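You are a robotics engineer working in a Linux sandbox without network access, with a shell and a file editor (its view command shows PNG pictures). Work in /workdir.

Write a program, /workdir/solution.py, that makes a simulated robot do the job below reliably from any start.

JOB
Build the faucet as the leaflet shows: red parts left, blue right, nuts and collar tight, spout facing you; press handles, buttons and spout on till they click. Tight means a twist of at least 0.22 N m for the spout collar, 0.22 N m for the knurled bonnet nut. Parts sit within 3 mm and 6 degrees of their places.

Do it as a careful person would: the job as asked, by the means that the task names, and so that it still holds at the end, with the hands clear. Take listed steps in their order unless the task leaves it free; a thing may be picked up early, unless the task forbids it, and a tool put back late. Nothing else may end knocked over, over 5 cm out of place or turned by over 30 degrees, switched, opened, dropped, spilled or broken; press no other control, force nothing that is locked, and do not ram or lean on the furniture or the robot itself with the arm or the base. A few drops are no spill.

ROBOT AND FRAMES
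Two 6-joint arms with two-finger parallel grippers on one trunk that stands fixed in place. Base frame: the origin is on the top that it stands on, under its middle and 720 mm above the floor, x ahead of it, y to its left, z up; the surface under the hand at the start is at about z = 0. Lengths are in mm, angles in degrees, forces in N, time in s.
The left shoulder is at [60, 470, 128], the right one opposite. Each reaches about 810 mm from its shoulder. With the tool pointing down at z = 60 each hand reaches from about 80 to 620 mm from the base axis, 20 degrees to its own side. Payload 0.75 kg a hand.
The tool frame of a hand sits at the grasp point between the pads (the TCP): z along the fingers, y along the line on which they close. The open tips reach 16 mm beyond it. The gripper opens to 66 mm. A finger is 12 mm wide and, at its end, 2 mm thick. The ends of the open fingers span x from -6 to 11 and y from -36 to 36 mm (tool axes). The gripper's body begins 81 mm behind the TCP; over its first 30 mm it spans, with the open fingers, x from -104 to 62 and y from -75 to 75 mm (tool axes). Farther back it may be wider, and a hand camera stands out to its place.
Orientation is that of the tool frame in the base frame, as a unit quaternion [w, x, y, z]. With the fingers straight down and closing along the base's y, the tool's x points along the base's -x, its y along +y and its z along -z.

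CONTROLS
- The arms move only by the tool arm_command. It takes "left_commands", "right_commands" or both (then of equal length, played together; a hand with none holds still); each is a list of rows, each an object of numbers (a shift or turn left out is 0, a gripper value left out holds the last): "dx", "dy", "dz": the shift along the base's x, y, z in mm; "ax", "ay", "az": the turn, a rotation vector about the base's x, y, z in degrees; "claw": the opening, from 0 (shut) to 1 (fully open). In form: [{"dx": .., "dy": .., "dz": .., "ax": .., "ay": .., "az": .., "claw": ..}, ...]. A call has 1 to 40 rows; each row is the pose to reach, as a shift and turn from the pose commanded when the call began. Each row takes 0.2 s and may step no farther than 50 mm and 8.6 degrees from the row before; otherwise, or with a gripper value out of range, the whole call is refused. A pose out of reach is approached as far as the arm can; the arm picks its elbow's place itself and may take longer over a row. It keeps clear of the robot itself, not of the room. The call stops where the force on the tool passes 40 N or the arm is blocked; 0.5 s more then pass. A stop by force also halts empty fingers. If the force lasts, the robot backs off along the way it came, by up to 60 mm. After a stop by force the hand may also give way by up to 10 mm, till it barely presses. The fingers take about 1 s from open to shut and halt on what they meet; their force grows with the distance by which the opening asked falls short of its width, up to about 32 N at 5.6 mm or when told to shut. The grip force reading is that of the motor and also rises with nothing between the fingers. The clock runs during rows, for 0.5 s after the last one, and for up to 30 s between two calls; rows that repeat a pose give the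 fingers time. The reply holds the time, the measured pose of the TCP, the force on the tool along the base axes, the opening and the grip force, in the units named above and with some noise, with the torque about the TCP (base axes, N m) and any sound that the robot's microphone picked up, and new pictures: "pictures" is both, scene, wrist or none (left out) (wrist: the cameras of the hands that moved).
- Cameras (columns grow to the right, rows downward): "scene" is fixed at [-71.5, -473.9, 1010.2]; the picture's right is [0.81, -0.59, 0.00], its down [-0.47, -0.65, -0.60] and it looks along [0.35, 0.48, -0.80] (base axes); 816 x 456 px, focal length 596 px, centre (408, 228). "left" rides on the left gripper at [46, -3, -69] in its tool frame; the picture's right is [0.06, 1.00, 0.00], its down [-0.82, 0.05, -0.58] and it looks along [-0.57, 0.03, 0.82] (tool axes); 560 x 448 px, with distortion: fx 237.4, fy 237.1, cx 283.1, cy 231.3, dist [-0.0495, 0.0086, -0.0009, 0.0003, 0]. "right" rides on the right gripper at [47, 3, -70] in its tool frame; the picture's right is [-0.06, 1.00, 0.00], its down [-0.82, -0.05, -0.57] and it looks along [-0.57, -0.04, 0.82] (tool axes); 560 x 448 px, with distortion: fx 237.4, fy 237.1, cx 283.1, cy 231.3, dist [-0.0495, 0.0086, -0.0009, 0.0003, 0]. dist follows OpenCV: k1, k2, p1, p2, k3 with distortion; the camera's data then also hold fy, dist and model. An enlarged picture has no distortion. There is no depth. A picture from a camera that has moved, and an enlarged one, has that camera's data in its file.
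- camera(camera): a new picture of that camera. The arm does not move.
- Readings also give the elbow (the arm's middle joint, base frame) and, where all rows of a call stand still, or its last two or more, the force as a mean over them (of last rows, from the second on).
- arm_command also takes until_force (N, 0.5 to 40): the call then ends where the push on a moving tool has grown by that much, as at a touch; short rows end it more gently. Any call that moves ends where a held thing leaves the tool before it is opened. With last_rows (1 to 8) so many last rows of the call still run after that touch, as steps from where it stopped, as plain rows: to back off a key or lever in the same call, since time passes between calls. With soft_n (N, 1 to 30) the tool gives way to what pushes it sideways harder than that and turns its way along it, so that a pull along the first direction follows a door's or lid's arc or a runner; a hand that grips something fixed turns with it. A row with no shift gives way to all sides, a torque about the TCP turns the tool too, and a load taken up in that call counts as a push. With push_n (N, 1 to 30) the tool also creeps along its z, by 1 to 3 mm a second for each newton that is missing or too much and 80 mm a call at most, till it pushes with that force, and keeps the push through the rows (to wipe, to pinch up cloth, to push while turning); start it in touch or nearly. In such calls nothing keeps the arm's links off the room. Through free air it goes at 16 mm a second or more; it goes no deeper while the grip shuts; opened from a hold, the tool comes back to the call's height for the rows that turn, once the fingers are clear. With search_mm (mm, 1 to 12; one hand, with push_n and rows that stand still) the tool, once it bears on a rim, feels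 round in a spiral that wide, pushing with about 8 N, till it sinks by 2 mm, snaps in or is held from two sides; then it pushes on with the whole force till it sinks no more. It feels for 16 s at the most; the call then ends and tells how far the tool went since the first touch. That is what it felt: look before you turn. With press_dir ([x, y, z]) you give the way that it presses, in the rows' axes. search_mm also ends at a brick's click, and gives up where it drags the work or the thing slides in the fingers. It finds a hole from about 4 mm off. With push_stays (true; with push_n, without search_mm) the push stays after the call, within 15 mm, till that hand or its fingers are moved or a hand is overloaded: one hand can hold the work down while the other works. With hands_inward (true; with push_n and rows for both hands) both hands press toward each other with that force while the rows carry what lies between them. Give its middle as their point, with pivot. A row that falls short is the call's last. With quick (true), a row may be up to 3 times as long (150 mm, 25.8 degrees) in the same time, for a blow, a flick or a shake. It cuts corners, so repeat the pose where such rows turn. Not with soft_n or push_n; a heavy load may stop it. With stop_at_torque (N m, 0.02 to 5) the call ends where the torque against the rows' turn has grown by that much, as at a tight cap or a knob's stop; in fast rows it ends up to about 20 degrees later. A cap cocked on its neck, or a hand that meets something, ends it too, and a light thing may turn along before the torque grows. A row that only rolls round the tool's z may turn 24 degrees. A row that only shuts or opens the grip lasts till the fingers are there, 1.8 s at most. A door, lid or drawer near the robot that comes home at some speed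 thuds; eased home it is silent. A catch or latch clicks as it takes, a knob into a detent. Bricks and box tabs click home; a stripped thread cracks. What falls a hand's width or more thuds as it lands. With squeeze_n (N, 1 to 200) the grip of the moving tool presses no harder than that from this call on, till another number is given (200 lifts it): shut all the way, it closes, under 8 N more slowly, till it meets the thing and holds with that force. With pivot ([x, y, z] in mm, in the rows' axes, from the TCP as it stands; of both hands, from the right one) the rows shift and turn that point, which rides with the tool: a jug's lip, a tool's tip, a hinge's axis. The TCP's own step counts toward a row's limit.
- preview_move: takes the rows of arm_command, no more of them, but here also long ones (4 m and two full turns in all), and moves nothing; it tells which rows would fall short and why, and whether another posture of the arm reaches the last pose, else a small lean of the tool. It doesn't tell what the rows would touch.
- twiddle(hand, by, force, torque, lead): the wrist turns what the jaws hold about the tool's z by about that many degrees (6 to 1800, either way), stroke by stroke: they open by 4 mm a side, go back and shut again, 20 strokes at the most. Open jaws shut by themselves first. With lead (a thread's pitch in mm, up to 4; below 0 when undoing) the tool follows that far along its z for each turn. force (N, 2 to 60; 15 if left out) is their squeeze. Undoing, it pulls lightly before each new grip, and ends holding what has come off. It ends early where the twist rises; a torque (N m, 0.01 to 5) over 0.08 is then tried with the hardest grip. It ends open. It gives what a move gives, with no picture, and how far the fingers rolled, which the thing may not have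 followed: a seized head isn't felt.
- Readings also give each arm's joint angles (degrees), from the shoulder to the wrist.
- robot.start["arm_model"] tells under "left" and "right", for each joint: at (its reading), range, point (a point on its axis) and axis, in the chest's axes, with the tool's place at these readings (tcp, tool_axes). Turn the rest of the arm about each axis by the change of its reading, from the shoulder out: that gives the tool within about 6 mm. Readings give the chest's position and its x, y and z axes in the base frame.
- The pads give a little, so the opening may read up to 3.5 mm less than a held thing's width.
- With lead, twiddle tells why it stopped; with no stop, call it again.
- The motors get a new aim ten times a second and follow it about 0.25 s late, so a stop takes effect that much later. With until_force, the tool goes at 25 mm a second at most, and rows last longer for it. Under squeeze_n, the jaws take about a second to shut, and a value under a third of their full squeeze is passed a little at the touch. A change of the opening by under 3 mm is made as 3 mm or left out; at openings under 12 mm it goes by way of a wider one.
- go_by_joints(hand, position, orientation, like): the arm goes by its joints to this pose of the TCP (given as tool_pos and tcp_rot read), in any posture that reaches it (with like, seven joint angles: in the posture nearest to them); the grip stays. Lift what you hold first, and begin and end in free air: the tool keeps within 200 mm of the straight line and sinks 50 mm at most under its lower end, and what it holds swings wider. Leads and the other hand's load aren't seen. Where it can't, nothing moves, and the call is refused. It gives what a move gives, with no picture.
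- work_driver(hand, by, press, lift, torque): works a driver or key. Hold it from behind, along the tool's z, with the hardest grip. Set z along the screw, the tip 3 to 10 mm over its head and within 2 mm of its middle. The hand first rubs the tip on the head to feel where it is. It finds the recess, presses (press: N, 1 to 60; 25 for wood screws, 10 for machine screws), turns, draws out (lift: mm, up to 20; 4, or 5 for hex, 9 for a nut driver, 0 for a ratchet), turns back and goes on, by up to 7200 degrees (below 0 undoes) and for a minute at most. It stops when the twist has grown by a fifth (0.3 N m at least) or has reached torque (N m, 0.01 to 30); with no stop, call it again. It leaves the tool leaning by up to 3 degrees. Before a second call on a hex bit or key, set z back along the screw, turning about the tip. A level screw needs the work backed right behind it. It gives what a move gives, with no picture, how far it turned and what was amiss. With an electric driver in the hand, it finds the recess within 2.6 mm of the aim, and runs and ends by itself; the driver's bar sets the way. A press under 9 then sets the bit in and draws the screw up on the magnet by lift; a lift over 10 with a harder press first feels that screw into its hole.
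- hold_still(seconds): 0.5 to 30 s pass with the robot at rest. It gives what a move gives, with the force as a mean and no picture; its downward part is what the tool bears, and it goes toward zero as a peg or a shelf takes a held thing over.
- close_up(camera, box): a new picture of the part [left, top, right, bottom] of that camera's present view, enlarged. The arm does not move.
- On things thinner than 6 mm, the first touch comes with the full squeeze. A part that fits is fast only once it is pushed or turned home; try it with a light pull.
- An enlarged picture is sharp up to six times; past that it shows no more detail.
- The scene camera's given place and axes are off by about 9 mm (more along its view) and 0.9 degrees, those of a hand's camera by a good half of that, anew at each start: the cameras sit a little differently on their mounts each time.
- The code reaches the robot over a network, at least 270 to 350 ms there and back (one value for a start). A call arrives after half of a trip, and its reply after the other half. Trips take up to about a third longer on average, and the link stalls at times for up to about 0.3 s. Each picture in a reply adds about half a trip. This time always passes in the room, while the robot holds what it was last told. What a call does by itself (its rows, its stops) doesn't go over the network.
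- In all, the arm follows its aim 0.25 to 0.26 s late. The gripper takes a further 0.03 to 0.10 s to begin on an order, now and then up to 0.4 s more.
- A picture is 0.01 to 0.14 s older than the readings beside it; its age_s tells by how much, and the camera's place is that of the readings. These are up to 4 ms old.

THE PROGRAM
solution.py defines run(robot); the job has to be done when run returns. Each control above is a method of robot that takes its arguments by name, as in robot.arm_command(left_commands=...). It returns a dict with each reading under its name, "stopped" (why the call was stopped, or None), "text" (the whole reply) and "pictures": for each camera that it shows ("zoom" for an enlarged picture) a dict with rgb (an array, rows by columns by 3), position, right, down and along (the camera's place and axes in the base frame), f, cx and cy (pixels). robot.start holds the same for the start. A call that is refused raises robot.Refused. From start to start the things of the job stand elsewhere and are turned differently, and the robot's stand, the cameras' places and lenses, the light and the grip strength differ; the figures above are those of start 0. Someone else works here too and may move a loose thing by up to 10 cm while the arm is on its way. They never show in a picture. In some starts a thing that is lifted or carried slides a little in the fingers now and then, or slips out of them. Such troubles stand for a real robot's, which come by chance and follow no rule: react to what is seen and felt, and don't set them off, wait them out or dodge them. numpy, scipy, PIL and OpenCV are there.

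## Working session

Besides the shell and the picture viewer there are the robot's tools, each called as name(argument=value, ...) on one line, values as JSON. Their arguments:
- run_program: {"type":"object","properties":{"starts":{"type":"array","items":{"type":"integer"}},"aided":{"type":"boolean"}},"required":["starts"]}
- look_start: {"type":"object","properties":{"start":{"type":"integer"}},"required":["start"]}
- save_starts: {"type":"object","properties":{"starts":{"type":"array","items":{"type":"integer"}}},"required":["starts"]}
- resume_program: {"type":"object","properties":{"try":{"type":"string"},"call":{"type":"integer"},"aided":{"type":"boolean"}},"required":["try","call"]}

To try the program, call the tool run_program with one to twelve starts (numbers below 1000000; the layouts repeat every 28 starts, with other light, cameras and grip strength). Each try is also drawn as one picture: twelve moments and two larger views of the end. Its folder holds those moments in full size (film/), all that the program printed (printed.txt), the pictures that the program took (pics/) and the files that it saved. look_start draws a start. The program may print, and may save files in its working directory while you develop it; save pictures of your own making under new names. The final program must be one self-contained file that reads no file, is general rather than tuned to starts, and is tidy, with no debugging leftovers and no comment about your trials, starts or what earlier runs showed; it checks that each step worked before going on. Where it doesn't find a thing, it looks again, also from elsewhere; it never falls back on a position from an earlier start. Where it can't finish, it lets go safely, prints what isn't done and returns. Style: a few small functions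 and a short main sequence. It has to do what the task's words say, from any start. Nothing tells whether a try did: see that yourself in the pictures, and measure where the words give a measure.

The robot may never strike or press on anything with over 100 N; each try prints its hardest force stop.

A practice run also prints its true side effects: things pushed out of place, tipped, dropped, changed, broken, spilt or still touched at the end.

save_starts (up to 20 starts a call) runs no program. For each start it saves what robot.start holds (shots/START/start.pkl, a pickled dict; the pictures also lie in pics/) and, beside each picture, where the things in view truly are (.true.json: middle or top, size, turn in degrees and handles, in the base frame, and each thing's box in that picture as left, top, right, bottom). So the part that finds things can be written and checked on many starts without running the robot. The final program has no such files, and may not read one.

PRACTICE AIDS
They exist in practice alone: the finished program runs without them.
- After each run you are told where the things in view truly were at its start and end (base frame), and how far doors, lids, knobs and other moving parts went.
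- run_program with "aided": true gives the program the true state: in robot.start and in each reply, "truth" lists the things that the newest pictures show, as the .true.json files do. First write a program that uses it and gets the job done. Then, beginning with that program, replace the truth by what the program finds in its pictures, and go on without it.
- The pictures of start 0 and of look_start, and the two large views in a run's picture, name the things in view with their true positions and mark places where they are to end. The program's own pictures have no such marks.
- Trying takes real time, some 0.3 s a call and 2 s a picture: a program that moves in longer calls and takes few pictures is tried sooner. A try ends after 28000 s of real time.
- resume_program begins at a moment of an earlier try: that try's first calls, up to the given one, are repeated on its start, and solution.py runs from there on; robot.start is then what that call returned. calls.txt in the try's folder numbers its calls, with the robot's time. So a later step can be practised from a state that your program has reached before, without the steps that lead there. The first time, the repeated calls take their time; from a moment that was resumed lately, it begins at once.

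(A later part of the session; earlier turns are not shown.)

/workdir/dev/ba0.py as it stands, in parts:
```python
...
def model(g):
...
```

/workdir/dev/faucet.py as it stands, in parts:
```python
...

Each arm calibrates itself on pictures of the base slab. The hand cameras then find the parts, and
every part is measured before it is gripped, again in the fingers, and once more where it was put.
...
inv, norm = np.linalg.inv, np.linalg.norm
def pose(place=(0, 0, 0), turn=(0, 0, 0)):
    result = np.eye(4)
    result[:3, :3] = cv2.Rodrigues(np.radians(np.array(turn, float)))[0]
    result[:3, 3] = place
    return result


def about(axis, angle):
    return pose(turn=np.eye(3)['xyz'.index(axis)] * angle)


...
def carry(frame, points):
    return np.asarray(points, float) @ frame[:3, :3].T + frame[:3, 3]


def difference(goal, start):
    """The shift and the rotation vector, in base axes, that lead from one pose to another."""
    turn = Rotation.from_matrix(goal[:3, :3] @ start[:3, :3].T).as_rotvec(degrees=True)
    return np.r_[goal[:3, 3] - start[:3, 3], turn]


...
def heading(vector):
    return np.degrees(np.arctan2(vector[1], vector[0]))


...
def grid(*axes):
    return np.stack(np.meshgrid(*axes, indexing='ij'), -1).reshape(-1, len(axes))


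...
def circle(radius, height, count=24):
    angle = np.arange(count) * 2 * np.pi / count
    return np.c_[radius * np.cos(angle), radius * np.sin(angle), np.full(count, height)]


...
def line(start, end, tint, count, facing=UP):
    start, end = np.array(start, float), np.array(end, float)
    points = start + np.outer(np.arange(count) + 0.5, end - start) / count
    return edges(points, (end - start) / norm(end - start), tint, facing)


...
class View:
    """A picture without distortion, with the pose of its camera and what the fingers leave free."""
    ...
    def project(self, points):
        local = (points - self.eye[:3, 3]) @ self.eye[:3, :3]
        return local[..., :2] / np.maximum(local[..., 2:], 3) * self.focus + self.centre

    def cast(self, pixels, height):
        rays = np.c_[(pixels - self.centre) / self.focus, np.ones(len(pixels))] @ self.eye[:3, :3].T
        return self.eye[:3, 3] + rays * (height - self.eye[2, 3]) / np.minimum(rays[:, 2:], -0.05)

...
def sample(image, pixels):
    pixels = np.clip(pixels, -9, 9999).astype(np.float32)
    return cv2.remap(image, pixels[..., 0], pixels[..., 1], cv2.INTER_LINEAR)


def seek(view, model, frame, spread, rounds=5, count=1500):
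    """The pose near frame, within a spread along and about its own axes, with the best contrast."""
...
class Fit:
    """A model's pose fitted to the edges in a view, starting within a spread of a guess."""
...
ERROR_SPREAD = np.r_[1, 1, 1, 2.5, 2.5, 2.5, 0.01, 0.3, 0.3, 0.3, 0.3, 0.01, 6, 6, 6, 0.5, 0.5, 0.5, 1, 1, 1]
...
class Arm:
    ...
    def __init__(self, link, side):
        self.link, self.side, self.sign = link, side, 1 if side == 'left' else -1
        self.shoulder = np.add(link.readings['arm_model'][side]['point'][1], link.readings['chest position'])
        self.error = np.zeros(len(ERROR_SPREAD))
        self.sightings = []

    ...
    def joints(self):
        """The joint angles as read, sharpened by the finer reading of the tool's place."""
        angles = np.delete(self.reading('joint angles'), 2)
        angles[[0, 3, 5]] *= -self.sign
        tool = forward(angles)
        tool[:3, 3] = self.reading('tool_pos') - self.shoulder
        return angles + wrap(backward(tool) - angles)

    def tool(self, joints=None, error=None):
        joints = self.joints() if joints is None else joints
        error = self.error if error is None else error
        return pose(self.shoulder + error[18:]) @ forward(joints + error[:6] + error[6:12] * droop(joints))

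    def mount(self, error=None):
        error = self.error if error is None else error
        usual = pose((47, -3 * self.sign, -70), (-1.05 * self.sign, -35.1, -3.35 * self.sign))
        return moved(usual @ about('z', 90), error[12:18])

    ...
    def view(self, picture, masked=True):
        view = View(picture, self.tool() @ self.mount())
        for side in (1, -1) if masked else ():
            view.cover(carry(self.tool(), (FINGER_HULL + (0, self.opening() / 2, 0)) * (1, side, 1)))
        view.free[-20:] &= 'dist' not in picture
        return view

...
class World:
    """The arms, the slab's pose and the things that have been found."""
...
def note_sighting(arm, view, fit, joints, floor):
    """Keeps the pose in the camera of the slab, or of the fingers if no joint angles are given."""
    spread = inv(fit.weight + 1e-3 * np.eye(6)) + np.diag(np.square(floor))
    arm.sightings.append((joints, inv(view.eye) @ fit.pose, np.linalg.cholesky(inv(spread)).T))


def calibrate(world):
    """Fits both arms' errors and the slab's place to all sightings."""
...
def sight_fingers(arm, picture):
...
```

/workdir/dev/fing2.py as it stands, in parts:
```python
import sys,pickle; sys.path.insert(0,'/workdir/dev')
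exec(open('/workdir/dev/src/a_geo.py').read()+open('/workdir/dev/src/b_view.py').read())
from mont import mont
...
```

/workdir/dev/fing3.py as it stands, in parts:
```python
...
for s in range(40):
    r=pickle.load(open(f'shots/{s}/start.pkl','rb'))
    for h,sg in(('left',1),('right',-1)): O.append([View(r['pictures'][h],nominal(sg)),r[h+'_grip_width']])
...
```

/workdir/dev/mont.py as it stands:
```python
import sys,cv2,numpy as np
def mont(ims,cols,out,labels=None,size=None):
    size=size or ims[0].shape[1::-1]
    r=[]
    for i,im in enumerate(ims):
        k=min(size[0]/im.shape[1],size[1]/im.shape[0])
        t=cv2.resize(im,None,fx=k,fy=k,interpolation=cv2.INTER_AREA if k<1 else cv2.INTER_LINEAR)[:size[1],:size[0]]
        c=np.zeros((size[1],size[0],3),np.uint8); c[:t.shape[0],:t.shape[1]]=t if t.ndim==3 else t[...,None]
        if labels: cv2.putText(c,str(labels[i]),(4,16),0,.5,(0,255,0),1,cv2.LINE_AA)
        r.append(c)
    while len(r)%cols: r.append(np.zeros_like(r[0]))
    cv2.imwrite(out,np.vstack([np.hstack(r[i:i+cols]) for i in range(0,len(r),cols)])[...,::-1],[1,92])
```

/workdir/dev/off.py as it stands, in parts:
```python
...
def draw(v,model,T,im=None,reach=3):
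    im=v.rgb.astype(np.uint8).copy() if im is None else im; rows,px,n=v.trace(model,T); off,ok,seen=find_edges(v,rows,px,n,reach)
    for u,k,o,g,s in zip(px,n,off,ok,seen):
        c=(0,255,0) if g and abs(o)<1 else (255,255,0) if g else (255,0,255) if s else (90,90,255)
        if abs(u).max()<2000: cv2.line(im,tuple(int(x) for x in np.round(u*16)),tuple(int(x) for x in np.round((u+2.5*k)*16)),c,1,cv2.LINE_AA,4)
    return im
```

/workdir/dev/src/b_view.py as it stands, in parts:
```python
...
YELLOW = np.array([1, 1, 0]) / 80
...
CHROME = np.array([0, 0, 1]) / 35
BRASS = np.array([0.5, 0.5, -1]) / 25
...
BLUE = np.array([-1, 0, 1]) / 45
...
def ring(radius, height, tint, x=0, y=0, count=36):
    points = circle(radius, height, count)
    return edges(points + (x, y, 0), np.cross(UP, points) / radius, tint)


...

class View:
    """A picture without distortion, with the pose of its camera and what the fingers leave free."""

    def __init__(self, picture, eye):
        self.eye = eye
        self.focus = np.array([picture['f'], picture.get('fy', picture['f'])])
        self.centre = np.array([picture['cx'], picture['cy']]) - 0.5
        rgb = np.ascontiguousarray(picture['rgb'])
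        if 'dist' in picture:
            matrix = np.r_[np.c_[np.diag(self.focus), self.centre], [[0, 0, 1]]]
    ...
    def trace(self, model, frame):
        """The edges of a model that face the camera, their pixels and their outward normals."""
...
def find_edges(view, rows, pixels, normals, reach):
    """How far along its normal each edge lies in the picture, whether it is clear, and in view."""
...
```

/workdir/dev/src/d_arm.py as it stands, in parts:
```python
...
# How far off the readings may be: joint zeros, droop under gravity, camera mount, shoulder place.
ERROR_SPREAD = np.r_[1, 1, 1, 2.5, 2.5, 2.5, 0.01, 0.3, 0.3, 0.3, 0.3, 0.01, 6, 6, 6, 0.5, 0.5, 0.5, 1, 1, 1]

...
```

View /workdir/out/a.jpg

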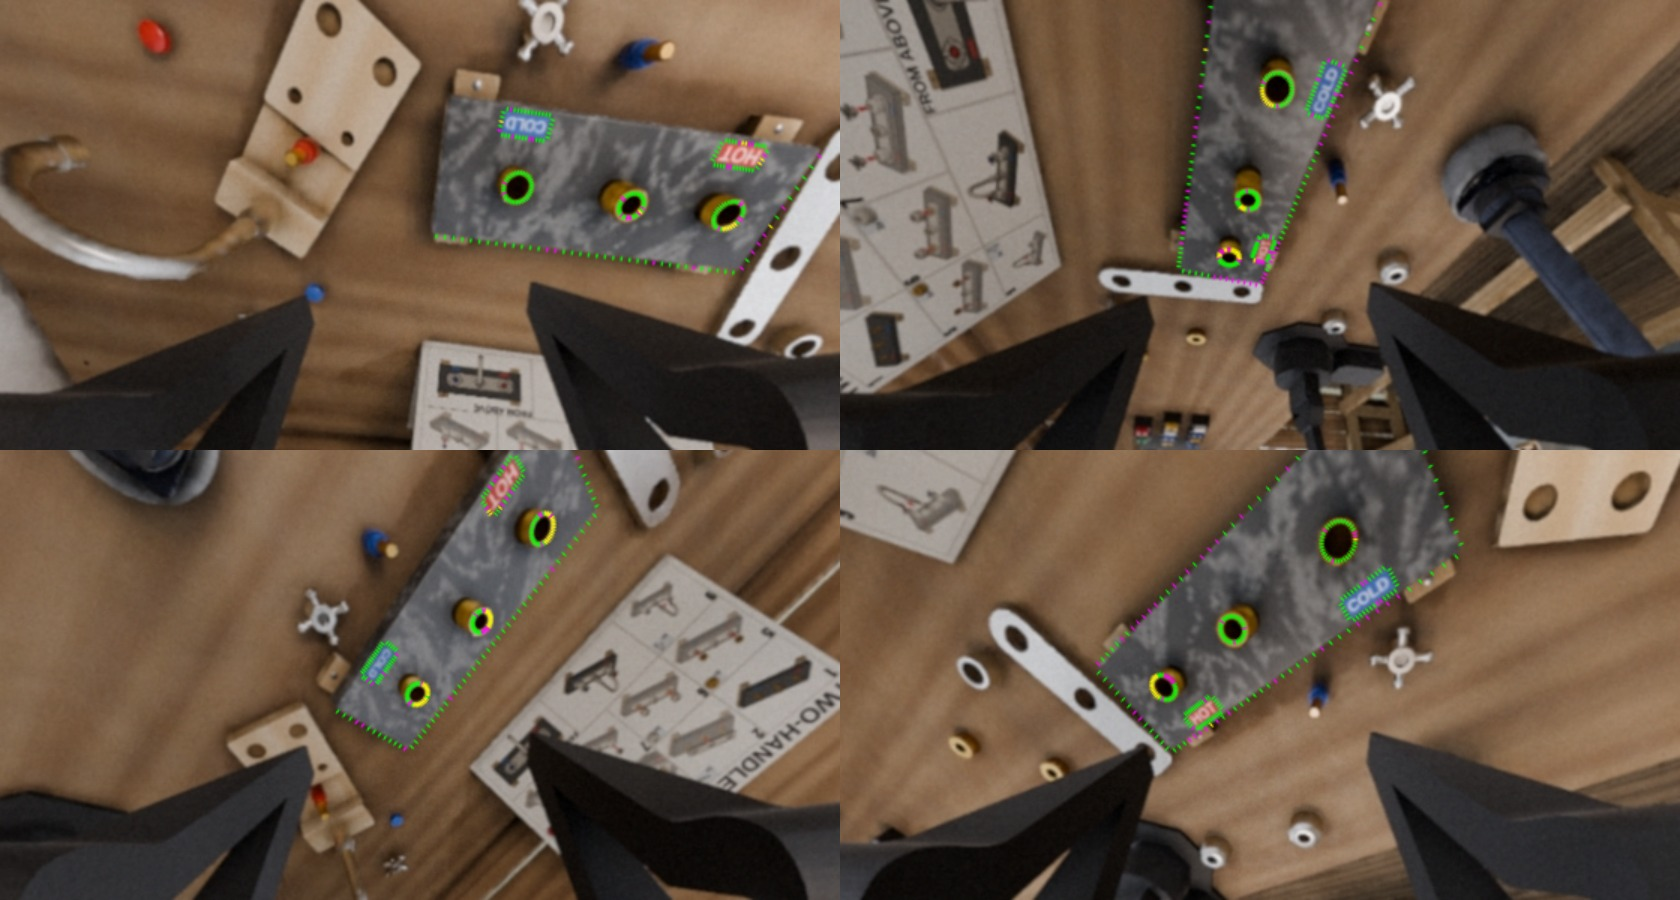

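```bash
cd /workdir; python3 - <<'E'
import sys; sys.path.insert(0,'dev')
from off import *
ims=[]
for s in (0,3,4,5,9,13,16,18,20,23,27,28):
    r=pickle.load(open(f'shots/{s}/start.pkl','rb')); row=[]
    x,y=np.arange(950,-200,-4.),np.arange(1000,-1200,-4.)
    out=np.zeros((len(x),len(y),3),np.float32)
    for c in ('scene','right'):
        p=r['pictures'][c]; E=np.eye(4); E[:3,:3]=np.array([p['right'],p['down'],p['along']]).T; E[:3,3]=p['position']; v=View(p,E)
        if c!='scene': v.free[175:]=0
        px=v.project(grid(x,y,[0])).reshape(len(x),len(y),2); f=sample(v.free,px)>0
        out[f]=sample(v.rgb,px)[f]
    im=out.astype(np.uint8)
    for yy in range(-1100,1000,100): cv2.line(im,((1000-yy)//4,0),((1000-yy)//4,8),(0,255,0)); cv2.putText(im,str(yy//100),((1000-yy)//4-8,32),0,.35,(0,255,0))
    for xx in range(-100,950,100): cv2.line(im,(540,(950-xx)//4),(550,(950-xx)//4),(0,255,0)); cv2.putText(im,str(xx//100),(528,(950-xx)//4+3),0,.35,(0,255,0))
    ims.append(im)
mont(ims,3,'out/a.jpg',[f'{s}' for s in (0,3,4,5,9,13,16,18,20,23,27,28)])
E
```

```text
(no output)
```

View /workdir/out/a.jpg

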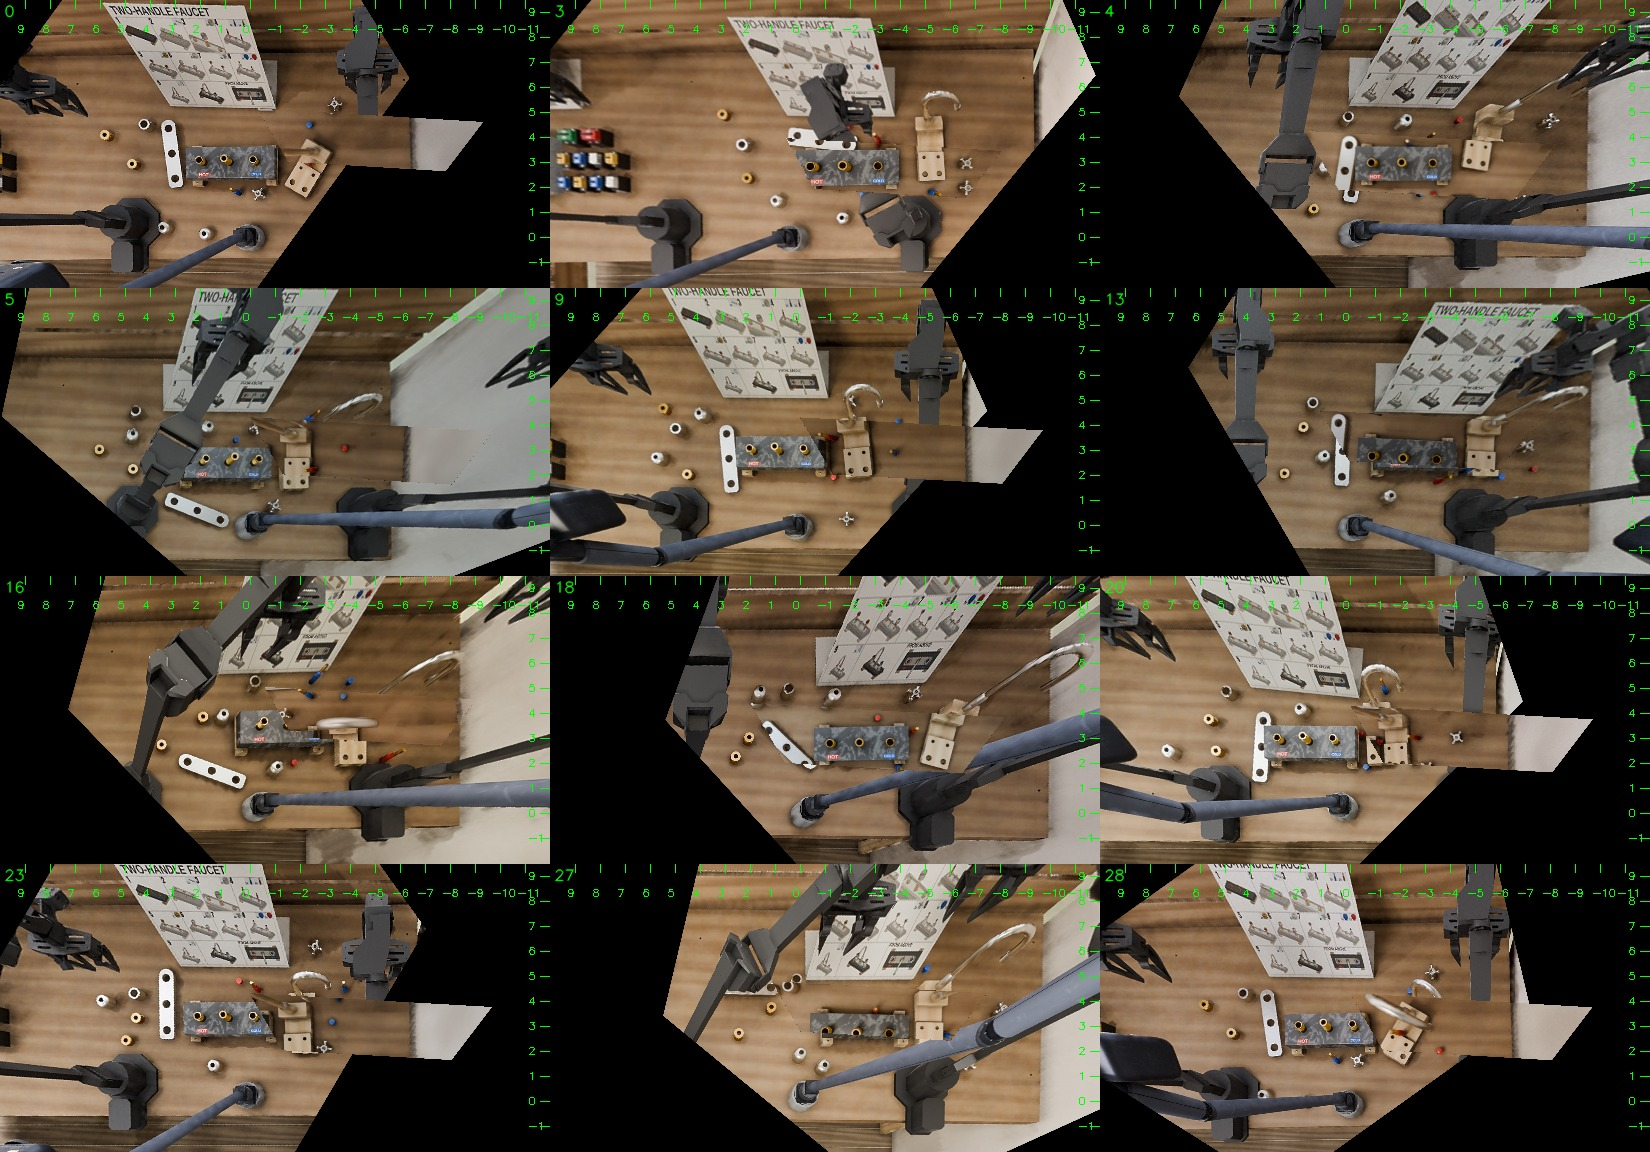

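```bash
cd /workdir; python3 - <<'E'
import sys; sys.path.insert(0,'dev')
from off import *
L=pickle.load(open('runs/011_start0/log.pkl','rb')); ims=[]
for t,k,r in L[3:]:
    for c,p in r.get('pictures',{}).items():
        if c=='zoom' and t not in('x_along','y_along'): ims.append(p['rgb'][::-1,::-1] if t.startswith('leaf') else p['rgb'])
mont(ims,3,'out/a.jpg',None,(660,525))
E
ls pics | head -30
```

```text
(no output)
```

View /workdir/out/a.jpg

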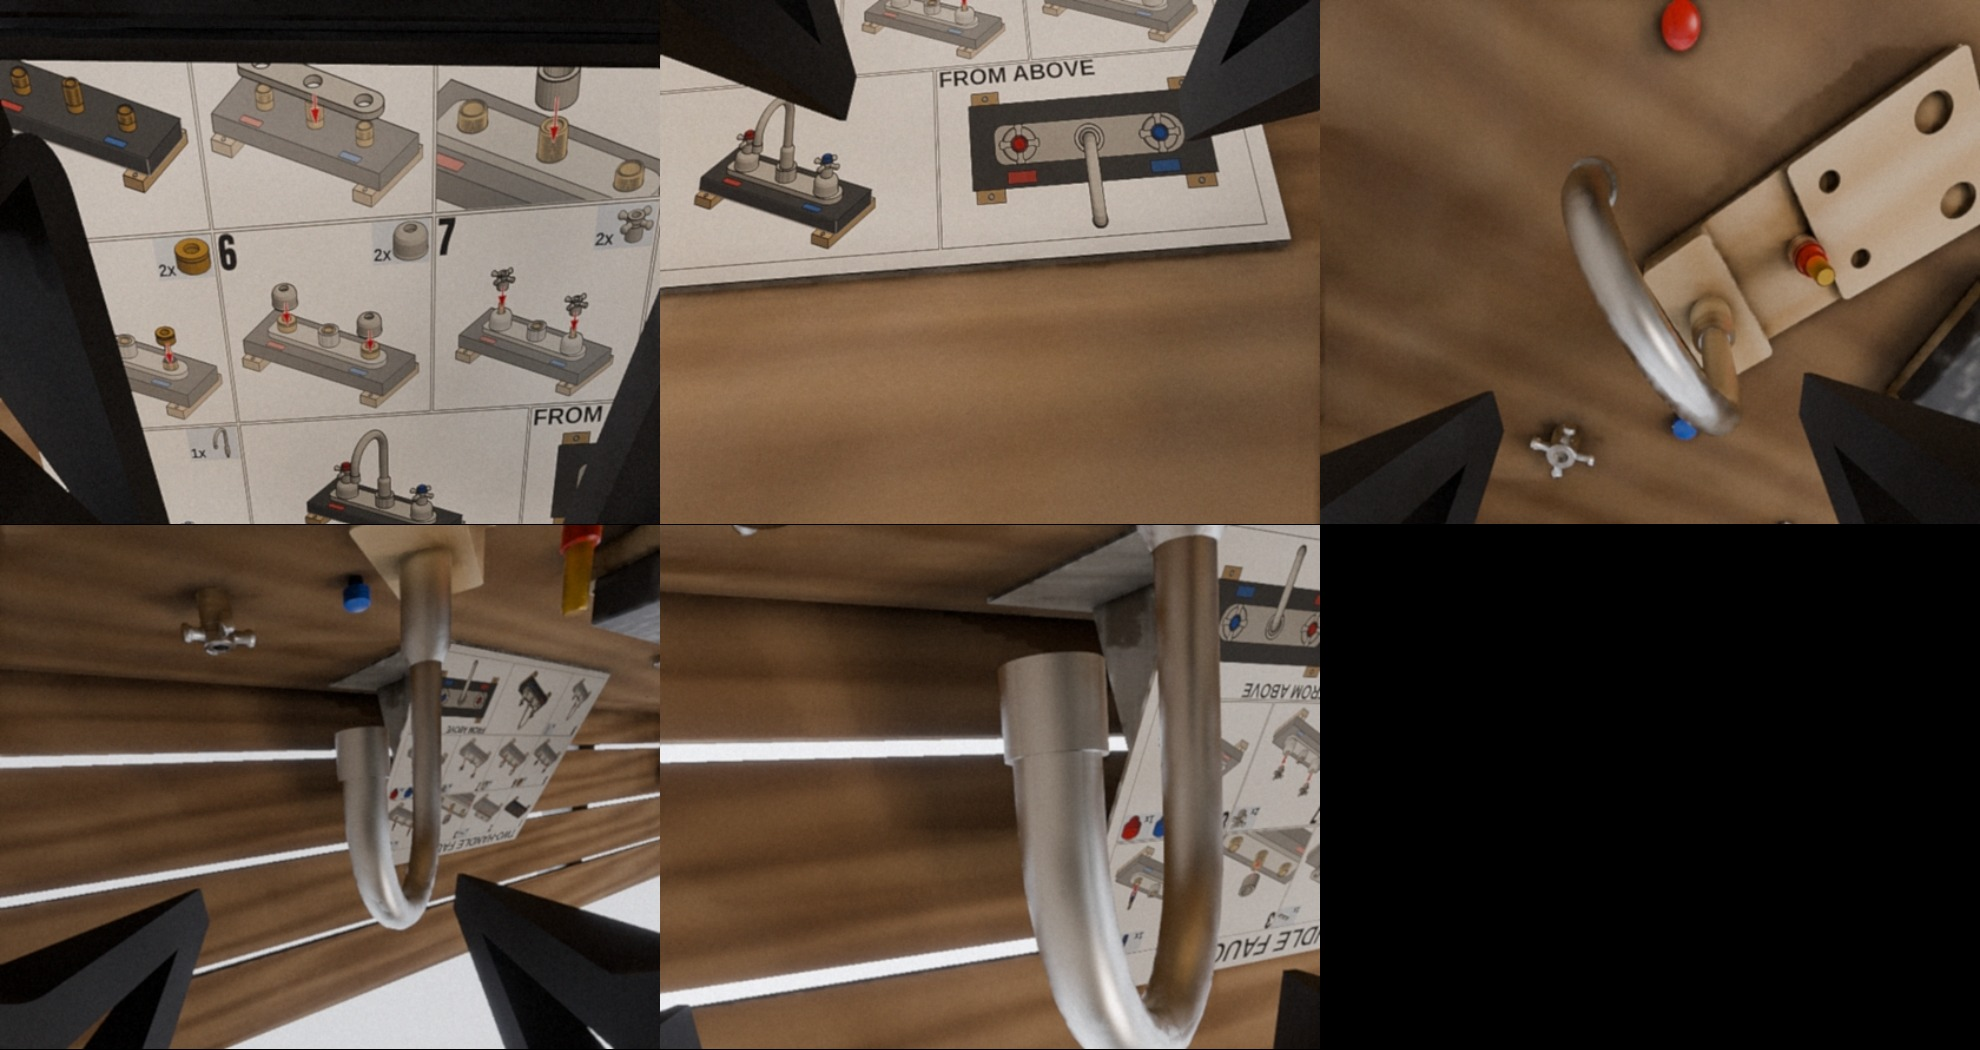

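```bash
cd /workdir; cat > dev/cal0.py <<'E'
from off import *
L=pickle.load(open('runs/006_start0/log.pkl','rb'))
class R: start=L[0][2]
w=World(R); link=w.arms[0].link; w.slab=pose((283,62,48))
for arm in w.arms:
    sight_fingers(arm,R.start['pictures'][arm.side]); 
for arm in w.arms:
    for i,(t,k,r) in enumerate([l for l in L if l[0]=='cal_'+arm.side]):
        link.readings=r; p=r['pictures'][arm.side]
        if i<2: sight_fingers(arm,p)
        v=arm.view(p); g=seek(v,slab_edges,w.slab,np.array([12,12,12,3,3,2.5])*(1 if i<4 else .3),7); f=Fit(v,slab_edges,g,(20,20,20,5,5,5))
        print(arm.side,i,round(f.share,2),f.count,int(norm(v.eye[:3,3]-w.slab[:3,3])),difference(f.pose,w.slab))
        if f.share>.5:
            note_sighting(arm,v,f,arm.joints(),(.2,.2,.2,.04,.04,.04))
            if i<6 or i%6==0: calibrate(w)
calibrate(w); print(w.slab[:3,3],heading(w.slab[:,0]),*[a.error for a in w.arms],sep='\n')
link.robot=None; link.readings=None
pickle.dump(w,open('out/cal0.pkl','wb'))
E
time python3 dev/cal0.py
```

```text
left 0 0.72 187 303 [ -7.9  -14.3    2.82  -2.09   1.07  -0.84]
left 1 0.76 110 200 [-0.05  4.99 -0.01 -1.98  1.27  0.25]
left 2 0.66 118 256 [ 0.22 -3.08  0.87 -1.94  0.98  0.34]
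left 3 0.67 96 183 [-1.31  1.26 -2.32 -0.6   1.44  0.19]
left 4 0.65 181 335 [ 1.18  0.58  1.23  0.41 -0.27  0.03]
left 5 0.59 137 332 [-0.04  0.12  0.18  0.13  0.01  0.09]
left 6 0.75 100 312 [ 0.51  0.52 -0.19  0.43  0.27  0.05]
left 7 0.73 182 277 [-0.05  0.06 -0.15 -0.   -0.02 -0.04]
left 8 0.58 54 192 [ 0.14 -0.49 -0.42 -0.01 -0.26 -0.23]
left 9 0.62 103 220 [ 0.07 -0.42  0.19 -0.02  0.44 -0.04]
left 10 0.72 123 227 [ 0.04 -0.33 -0.4   0.03 -0.06 -0.12]
left 11 0.82 124 278 [-0.43 -0.74  0.75 -0.03  0.35  0.23]
left 12 0.79 134 242 [ 0.   -0.29  0.05 -0.07  0.1  -0.09]
left 13 0.76 170 249 [-0.27  0.15 -0.1  -0.03  0.38  0.  ]
left 14 0.67 63 186 [ 0.27  0.57 -0.25 -0.02 -0.33 -0.05]
left 15 0.56 76 171 [-0.24  0.22 -0.97  0.22  0.14  0.08]
left 16 0.74 140 242 [-0.19  0.15  0.15 -0.08 -0.08  0.06]
left 17 0.68 134 237 [ 0.1  -0.08  0.29  0.09  0.11 -0.03]
left 18 0.7 176 307 [-0.09  0.2   0.13  0.2  -0.01  0.02]
left 19 0.81 131 249 [-0.06 -0.17 -0.46 -0.08  0.1  -0.02]
left 20 0.68 102 190 [-0.21 -0.21  0.54 -0.25  0.12 -0.08]
left 21 0.75 93 191 [-0.14  0.13 -0.38 -0.02 -0.1   0.04]
left 22 0.65 128 255 [ 0.27 -0.24  0.41  0.01 -0.03  0.05]
left 23 0.73 132 256 [-0.27  0.03  0.27 -0.15  0.18 -0.17]
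left 24 0.68 145 258 [ 0.17 -0.5  -0.12 -0.06  0.22 -0.03]
left 25 0.79 154 242 [ 0.27 -0.03 -0.28  0.04  0.11  0.06]
left 26 0.61 108 288 [-0.27  0.19  1.42  0.38  0.35  0.03]
left 27 0.63 153 318 [ 0.25 -0.08  1.04  0.03 -0.04  0.06]
left 28 0.54 115 222 [-0.05  0.1   0.42 -0.19 -0.09  0.13]
left 29 0.62 157 219 [ 0.09 -0.39  0.03 -0.06  0.41  0.07]
left 30 0.76 158 242 [-0.04  0.21  0.23 -0.03  0.09 -0.  ]
left 31 0.69 167 323 [ 0.14  0.2   0.27  0.24 -0.23 -0.02]
left 32 0.81 125 235 [-0.21  0.28 -0.68  0.27 -0.2   0.05]
left 33 0.74 152 257 [-0.34  0.36  0.3   0.1   0.24  0.  ]
left 34 0.71 185 303 [-0.03 -0.21  0.39  0.03  0.09 -0.04]
left 35 0.77 125 221 [-0.29  0.08 -0.25 -0.07  0.27 -0.04]
right 0 0.71 153 232 [-0.54 -6.1   2.4   0.11  1.76  0.96]
right 1 0.69 107 297 [-1.    4.46  1.71  1.    1.47  0.18]
right 2 0.57 156 260 [1.11 1.17 2.99 1.14 0.76 0.17]
right 3 0.54 92 358 [-1.66  0.86  1.75  0.94  1.33  0.2 ]
right 4 0.64 162 326 [-0.02 -0.33 -0.13 -0.45  0.38  0.  ]
right 5 0.65 152 281 [ 0.06 -0.51 -0.04 -0.14  0.26 -0.08]
right 6 0.74 131 279 [-0.24 -0.25  0.29  0.23  0.28  0.13]
right 7 0.72 187 301 [-0.27 -0.3   0.17 -0.15  0.11 -0.09]
right 8 0.57 131 305 [-0.12 -0.71 -0.73 -0.39  0.32  0.02]
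right 9 0.77 140 235 [-0.38  0.29  0.19 -0.1   0.32  0.02]
right 10 0.75 121 291 [-0.62  0.55 -0.21  0.04  0.3   0.02]
right 11 0.59 144 261 [-0.43  0.97  0.54 -0.07  0.37  0.13]
right 12 0.72 107 265 [ 0.04  0.51  0.18  0.23  0.28 -0.04]
right 13 0.65 90 195 [-0.3   0.08 -0.21  0.32  0.14  0.04]
right 14 0.73 173 327 [-0.15 -0.12  0.11  0.01  0.42 -0.12]
right 15 0.76 182 281 [ 0.35  0.18 -0.26  0.08  0.12 -0.05]
right 16 0.77 119 309 [ 0.91 -0.27 -0.98 -0.46 -0.15 -0.2 ]
right 17 0.67 86 251 [ 0.08 -0.08 -0.01  0.25 -0.3  -0.16]
right 18 0.54 119 214 [-0.52  0.25 -0.64 -0.1   0.24 -0.05]
right 19 0.65 93 329 [ 1.04 -0.41  1.32 -0.11  0.07 -0.08]
right 20 0.69 178 316 [ 0.25 -0.27  0.4  -0.05  0.21 -0.01]
right 21 0.71 155 292 [ 0.05 -0.25  0.71  0.02  0.04  0.02]
right 22 0.75 109 316 [ 0.42 -0.2   1.12  0.04  0.05 -0.03]
right 23 0.69 149 224 [-0.35 -0.17 -0.47  0.1   0.29  0.12]
right 24 0.75 129 230 [-0.13 -0.28  0.09  0.06  0.4   0.05]
right 25 0.64 159 247 [-0.34  0.1   0.52  0.29  0.1   0.03]
right 26 0.6 119 281 [-0.06  0.28 -0.3   0.23  0.46 -0.11]
right 27 0.67 94 292 [ 0.34 -0.33  1.29  0.19 -0.08 -0.09]
right 28 0.61 138 210 [-0.22  0.38  0.07  0.1   0.22 -0.07]
right 29 0.62 104 230 [-0.41  0.49  0.05  0.26 -0.08  0.1 ]
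right 30 0.69 170 282 [ 0.14 -0.05  0.07  0.26 -0.04 -0.05]
right 31 0.63 83 339 [ 0.61 -0.6  -0.09 -0.21  0.58 -0.12]
right 32 0.71 155 273 [-0.07  0.31 -0.13  0.1   0.12 -0.03]
right 33 0.68 156 217 [-0.44  0.32 -0.69 -0.09  0.31  0.02]
right 34 0.62 88 197 [-0.56  0.15 -0.48  0.12  0.11  0.1 ]
right 35 0.68 120 254 [-0.25  0.27  0.46  0.13  0.64  0.11]
[282.65  62.71  48.  ]
0.4801090119886644
[ -0.03   0.07   0.05   1.88   1.78  -0.9   -0.     0.02  -0.07  -0.08   0.08   0.     5.01   3.62 -11.74  -0.25  -0.28  -0.08   0.05  -1.63  -1.39]
[ 0.9   0.23  0.17 -1.21 -0.69  1.58 -0.    0.02 -0.04  0.08 -0.09  0.    7.65  1.94 -9.06 -0.01 -0.1   0.06 -0.05  1.63 -0.45]
real	1m52.705s
user	2m3.586s
sys	0m4.602s
```

```bash
cd /workdir; cat > dev/cal1.py <<'E'
from off import *
w=pickle.load(open('out/cal0.pkl','rb'))
def misses(values,raw=False):
    slab = pose((*values[:2], values[3]), (0, 0, values[2])); result=[]; k=values[4]; R=[]
    for arm, error in zip(w.arms, values[5:].reshape(2, -1)):
        result.append(error / ERROR_SPREAD)
        for joints, seen, weight in arm.sightings:
            seen=seen.copy()
            if joints is not None: seen[:3,3]*=1+k/100
            found = arm.mount(error) @ seen
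            if joints is not None: found = inv(slab) @ arm.tool(joints, error) @ found
            result.append(weight @ difference(found, pose())); R.append(difference(found,pose()))
    return np.array(R) if raw else np.concatenate(result)
x=np.r_[283,62,.5,48,0,w.arms[0].error,w.arms[1].error]
r=least_squares(misses,x,loss='soft_l1',f_scale=2,x_scale='jac',max_nfev=6)
print(r.x[:5],np.sqrt(np.diag(inv(r.jac.T@r.jac)))[:5],*r.x[5:].reshape(2,-1),misses(r.x,True).std(0),misses(x,True).std(0),misses(r.x,True).mean(0),r.cost,sep='\n')
E
time python3 dev/cal1.py
```

```text
[282.83  62.52   0.47  48.34   0.24]
[0.8  1.05 0.1  0.92 0.07]
[ -0.04   0.09   0.05   1.88   1.73  -0.89  -0.    -0.02  -0.05  -0.11   0.05   0.     5.07   3.59 -11.86  -0.25  -0.26  -0.08   0.16  -1.59  -0.48]
[ 0.91  0.24  0.15 -1.21 -0.7   1.59  0.    0.01 -0.04  0.06 -0.08 -0.    7.72  1.93 -9.18 -0.01 -0.09  0.06 -0.03  1.08  0.1 ]
[0.24 0.22 0.43 0.16 0.24 0.08]
[0.26 0.31 0.46 0.16 0.24 0.08]
[ 0.02 -0.01  0.06  0.03  0.12 -0.01]
124.50446868470877
real	0m8.984s
user	0m9.282s
sys	0m0.115s
```

```bash
cd /workdir; python3 - <<'E'
s=open('dev/src/b_view.py').read()
s=s.replace('''class View:
''','''def barrel(radius, foot, top, tint, eye, ends=(True, True)):
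    """The outline of a cylinder round the z axis as it is seen from the eye."""
    rows = []
    for height, face, wanted in zip((foot, top), (-1, 1), ends):
        rim = ring(radius, height, tint, count=int(12 + 1.5 * radius))
        above = np.sign(eye[2] - height)
        rim[:, 3:6], rim[:, 9:] = rim[:, 3:6] * above, 0
        rows.append(rim[wanted & ((rim[:, :2] @ eye[:2] > radius ** 2) != (above * face > 0))])
    if norm(eye[:2]) > 1.5 * radius:
        for side in (1, -1):
            turn = about('z', heading(eye) + side * np.degrees(np.arccos(radius / norm(eye[:2]))))
            ends = carry(turn, [(radius, 0, foot), (radius, 0, top)])
            rows.append(line(*ends[::side], tint, int((top - foot) / 2.5) + 1, facing=0))
    return np.vstack(rows)


class View:
''',1)
open('dev/src/b_view.py','w').write(s)
s=open('dev/src/d_arm.py').read()
s=s.replace("0.5, 0.5, 0.5, 1, 1, 1]","0.5, 0.5, 0.5, 1.5, 1.5, 1]")
open('dev/src/d_arm.py','w').write(s)
E
cat > dev/dims.py <<'E'
from off import *
w=pickle.load(open('out/cal0.pkl','rb')); link=w.arms[0].link
V={}
for run in ('005','010','011'):
    for t,k,r in pickle.load(open(f'runs/{run}_start0/log.pkl','rb')):
        if 'left_tool_pos' in r: link.readings=r
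        if 'zoom' in r.get('pictures',{}) and k['camera']!='scene':
            arm=w.arms[k['camera']=='right']; V.setdefault(t,[]).append(arm.view(r['pictures']['zoom']))
def solve(views,model,g,T0,free,slack=2,spread=(8,8,1,1,1,0),zfix=True):
    Ts=[]
    for v in views:
        m=lambda e:model(g,e); T=seek(v,m,T0,spread,6); f=Fit(v,m,T,(8,8,2,1,1,max(spread[5],.01)),slack=slack); Ts.append(f.pose)
    g=dict(g)
    for it in range(4):
        M=[]
        for v,T in zip(views,Ts):
            rows,px,n=v.trace(lambda e:model(g,e),T); off,ok,_=find_edges(v,rows,px,n,(8,5,4,4)[it]); M.append((px+n*off[:,None],n,ok,carry(inv(T),v.eye[:3,3]),len(rows)))
        def f(x):
            gg=dict(g); gg.update(zip(free,x)); res=[(x[:len(free)]-[g[k] for k in free])*.3]
            for v,T,(m,n,ok,e,c),d in zip(views,Ts,M,x[len(free):].reshape(-1,6)):
                T1=T@pose(d[:3],d[3:]); rows=model(gg,e); rows=rows[((e-rows[:,:3])*rows[:,9:]).sum(1)>=0]
                if len(rows)!=c: rows=np.resize(rows,(c,12))
                res.append(((v.project(carry(T1,rows[:,:3]))-m)*n).sum(1)*ok); dd=difference(T1,T0); res.append(dd*[0,0,6,8,8,0]); res.append(d[5:]*(.01 if spread[5] else 10))
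            return np.concatenate(res)
        r=least_squares(f,np.r_[[g[k] for k in free],np.zeros(6*len(views))],loss='soft_l1',f_scale=1,diff_step=None,max_nfev=15)
        g.update(zip(free,r.x)); Ts=[T@pose(d[:3],d[3:]) for T,d in zip(Ts,r.x[len(free):].reshape(-1,6))]
    print({k:round(float(x),2) for k,x in g.items()},*[difference(T,T0) for T in Ts],sep='\n   ')
    return [draw(v,lambda e:model(g,e),T,reach=5) for v,T in zip(views,Ts)]
if __name__=='__main__':
    print({k:len(v) for k,v in V.items()}); ims=[]
    ims+=solve(V['nut'],lambda g,e:np.vstack([ring(g['ri'],19,-YELLOW),barrel(g['r1'],.5,g['z1'],BRASS,e,(True,False)),barrel(g['r2'],15,18.5,BRASS,e,(False,True))]),dict(ri=8.7,r1=18.8,z1=13,r2=18),pose((410,571,0)),['ri','r1','r2'])
    ims+=solve(V['collar'],lambda g,e:np.vstack([ring(g['ri'],28,-CHROME),ring(g['ro'],28,CHROME)]),dict(ri=15,ro=20.5),pose((446,408,0)),['ri','ro'])
    ims+=solve(V['dome'],lambda g,e:ring(g['ri'],32,-CHROME),dict(ri=9.5),pose((17,174,0)),['ri'])
    ims+=solve(V['cart'],lambda g,e:np.vstack([barrel(g['r1'],1,g['z1'],BLUE,e,(True,False)),barrel(g['r2'],g['z1']+3,g['z2'],BLUE,e,(False,False)),barrel(g['r3'],g['z2']+3,65.5,BRASS,e,(False,True))]),dict(r1=10,z1=28,r2=7.5,z2=44,r3=5),pose((179,49,0)),['r1','r2','r3'])
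    def cross(g,e):
        arms=[line(*carry(about('z',a),[(15,s*g['w'],g['za']),(22,s*g['w'],g['za'])])[::-s],CHROME,5) for a in(0,90,180,270) for s in(1,-1)]
        return np.vstack([ring(g['ro'],34,CHROME),*arms])
    ims+=solve(V['cross'],cross,dict(ro=11,w=3.5,za=27),pose((170,-38,0),(0,0,60)),['ro','w'],spread=(8,8,1,1,1,5))
    ims+=solve(V['cross2'],cross,dict(ro=11,w=3.5,za=27),pose((514,-337,0),(0,0,-85)),['ro','w'],spread=(8,8,1,1,1,5))
    def plate(g,e):
        return np.vstack([ring(g['r'],12,-CHROME,x=x) for x in(-100,0,100)]+[line((105,g['w'],12),(-105,g['w'],12),CHROME,30),line((-105,-g['w'],12),(105,-g['w'],12),CHROME,30)])
    ims+=solve(V['plate'],plate,dict(r=15.5,w=27),pose((337,312,0),(0,0,7)),['r','w'],spread=(8,8,1,1,1,2))
    mont(ims,4,'out/a.jpg',None,(500,400))
E
time python3 dev/dims.py
```

```text
{'nut': 2, 'collar': 2, 'plate': 1, 'dome': 2, 'cart': 2, 'cross': 2, 'hot': 1, 'mid': 1, 'cross2': 1, 'fing': 5, 'shank': 1, 'leaf': 1, 'leaf2': 1, 'top': 1, 'side': 1, 'btn': 1}
{'ri': 8.82, 'r1': 18.67, 'z1': 13.0, 'r2': 18.62}
   [-1.26 -6.24 -0.    0.    0.    0.  ]
   [-6.54 -0.01 -1.2  -0.07 -0.04  0.  ]
{'ri': 14.49, 'ro': 19.97}
   [-6.57  3.77  0.01 -0.02  0.02 -0.  ]
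   [25.44 -5.23 -0.02  0.08 -0.   -0.01]
{'ri': 9.11}
   [-3.27 -0.03  0.02 -0.   -0.   -0.  ]
   [-2.14  0.57 -0.03  0.02 -0.01 -0.  ]
{'r1': 10.14, 'z1': 28.0, 'r2': 8.21, 'z2': 44.0, 'r3': 4.63}
   [-2.31  1.2   0.   -0.01 -0.02 -0.  ]
   [ 1.33  3.36 -0.01 -0.01  0.01  0.01]
{'ro': 12.21, 'w': 3.2, 'za': 27.0}
   [-1.87  1.28 -0.02 -0.02 -0.04  0.64]
   [-2.99  2.33  0.02 -1.01 -0.02  3.88]
{'ro': 11.83, 'w': 3.3, 'za': 27.0}
   [-0.04  3.6  -0.    0.03 -0.02  0.31]
{'r': 15.71, 'w': 27.4}
   [-5.67  3.36 -0.41 -0.01  0.97  0.62]
real	0m7.139s
user	0m7.026s
sys	0m0.424s
```

View /workdir/out/a.jpg

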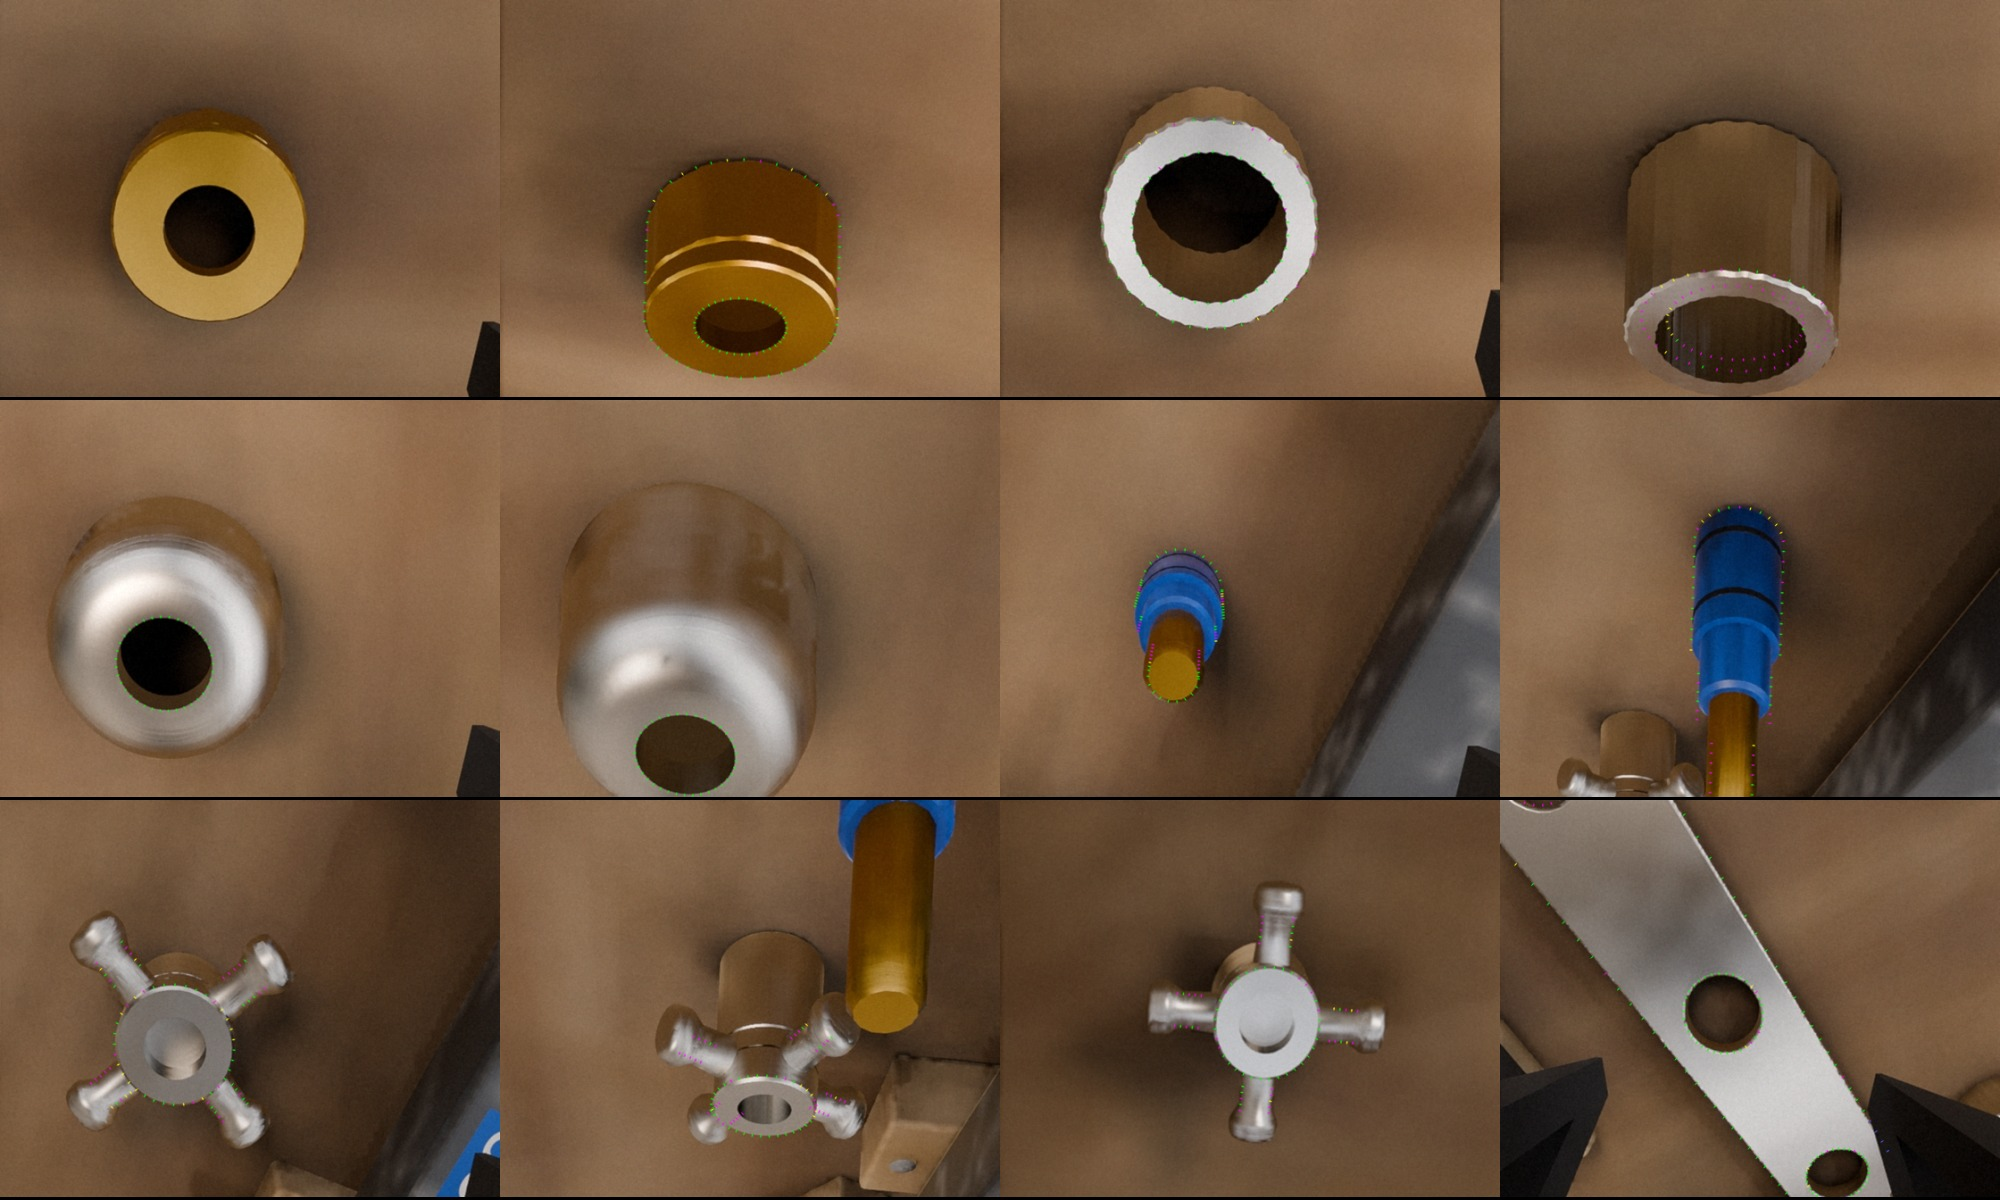

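```bash
cd /workdir; cat > dev/dims2.py <<'E'
from dims import *
def poly(im,v,T,P,c=(0,255,0),k=1):
    u=(v.project(carry(T,P))+.5)*k-.5; cv2.polylines(im,[np.round(u*16).astype(np.int32)],False,c,1,cv2.LINE_AA,4)
def circ(r,z): c=circle(r,z,60); return np.r_[c,c[:1]]
def tri(views,px):
    A=[];b=[]
    for v,p in zip(views,px):
        d=v.cast(np.array([p],float),-1000)[0]-v.eye[:3,3] if False else v.eye[:3,:3]@np.r_[(np.array(p)-v.centre)/v.focus,1]; d/=norm(d); M=np.eye(3)-np.outer(d,d); A.append(M); b.append(M@v.eye[:3,3])
    x=np.linalg.lstsq(np.vstack(A),np.concatenate(b),rcond=None)[0]; return x,np.vstack(A)@x-np.concatenate(b)
if __name__=='__main__':
    k=560/660
    top,side,btn=V['top'][0],V['side'][0],V['btn'][0]
    print('base',tri([top,side],[((1713-1320)*k,312*k),(427*k,(560-525)*k)]))
    print('sleeve top',tri([top,side,btn],[((1716-1320)*k,343*k),(425*k,(660-525)*k),((1188-660)*k,(538-525)*k)]))
    print('outlet',tri([top,side,btn],[((1596-1320)*k,180*k),(361*k,(735-525)*k),((1052-660)*k,(662-525)*k)]))
    print('button',tri([top,side],[((1684-1320)*k,430*k),(357*k,(605-525)*k)]))
    ims=[]
    T=pose((369,-287,10),(0,0,-121))
    for v in(top,side,btn):
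        im=cv2.resize(v.rgb.astype(np.uint8),None,fx=1.5,fy=1.5,interpolation=cv2.INTER_CUBIC); ims.append(im)
    v=V['cart'][1]; im=cv2.resize(v.rgb.astype(np.uint8),None,fx=1.5,fy=1.5,interpolation=cv2.INTER_CUBIC); T=pose((179+1.33,49+3.36,0))
    for r,z in((10,1),(10,25),(8,40),(5.5,41)): poly(im,v,T,circ(r,z),k=1.5)
    ims.append(im)
    mont(ims,2,'out/a.jpg')
E
python3 dev/dims2.py
```

```text
base (array([ 343.68, -276.81,   36.73]), array([-0.73,  0.66, -0.05,  0.73, -0.66,  0.05]))
sleeve top (array([ 346.93, -275.33,   82.01]), array([-1.54,  1.47, -0.11,  0.31, -0.1 ,  0.55,  1.23, -1.36, -0.45]))
outlet (array([ 288.1 , -373.73,  130.53]), array([-1.21,  1.42, -0.28,  0.31, -0.46, -0.34,  0.91, -0.96,  0.62]))
button (array([ 451.4 , -241.53,   13.48]), array([-1.8 ,  2.  , -0.37,  1.8 , -2.  ,  0.37]))
```

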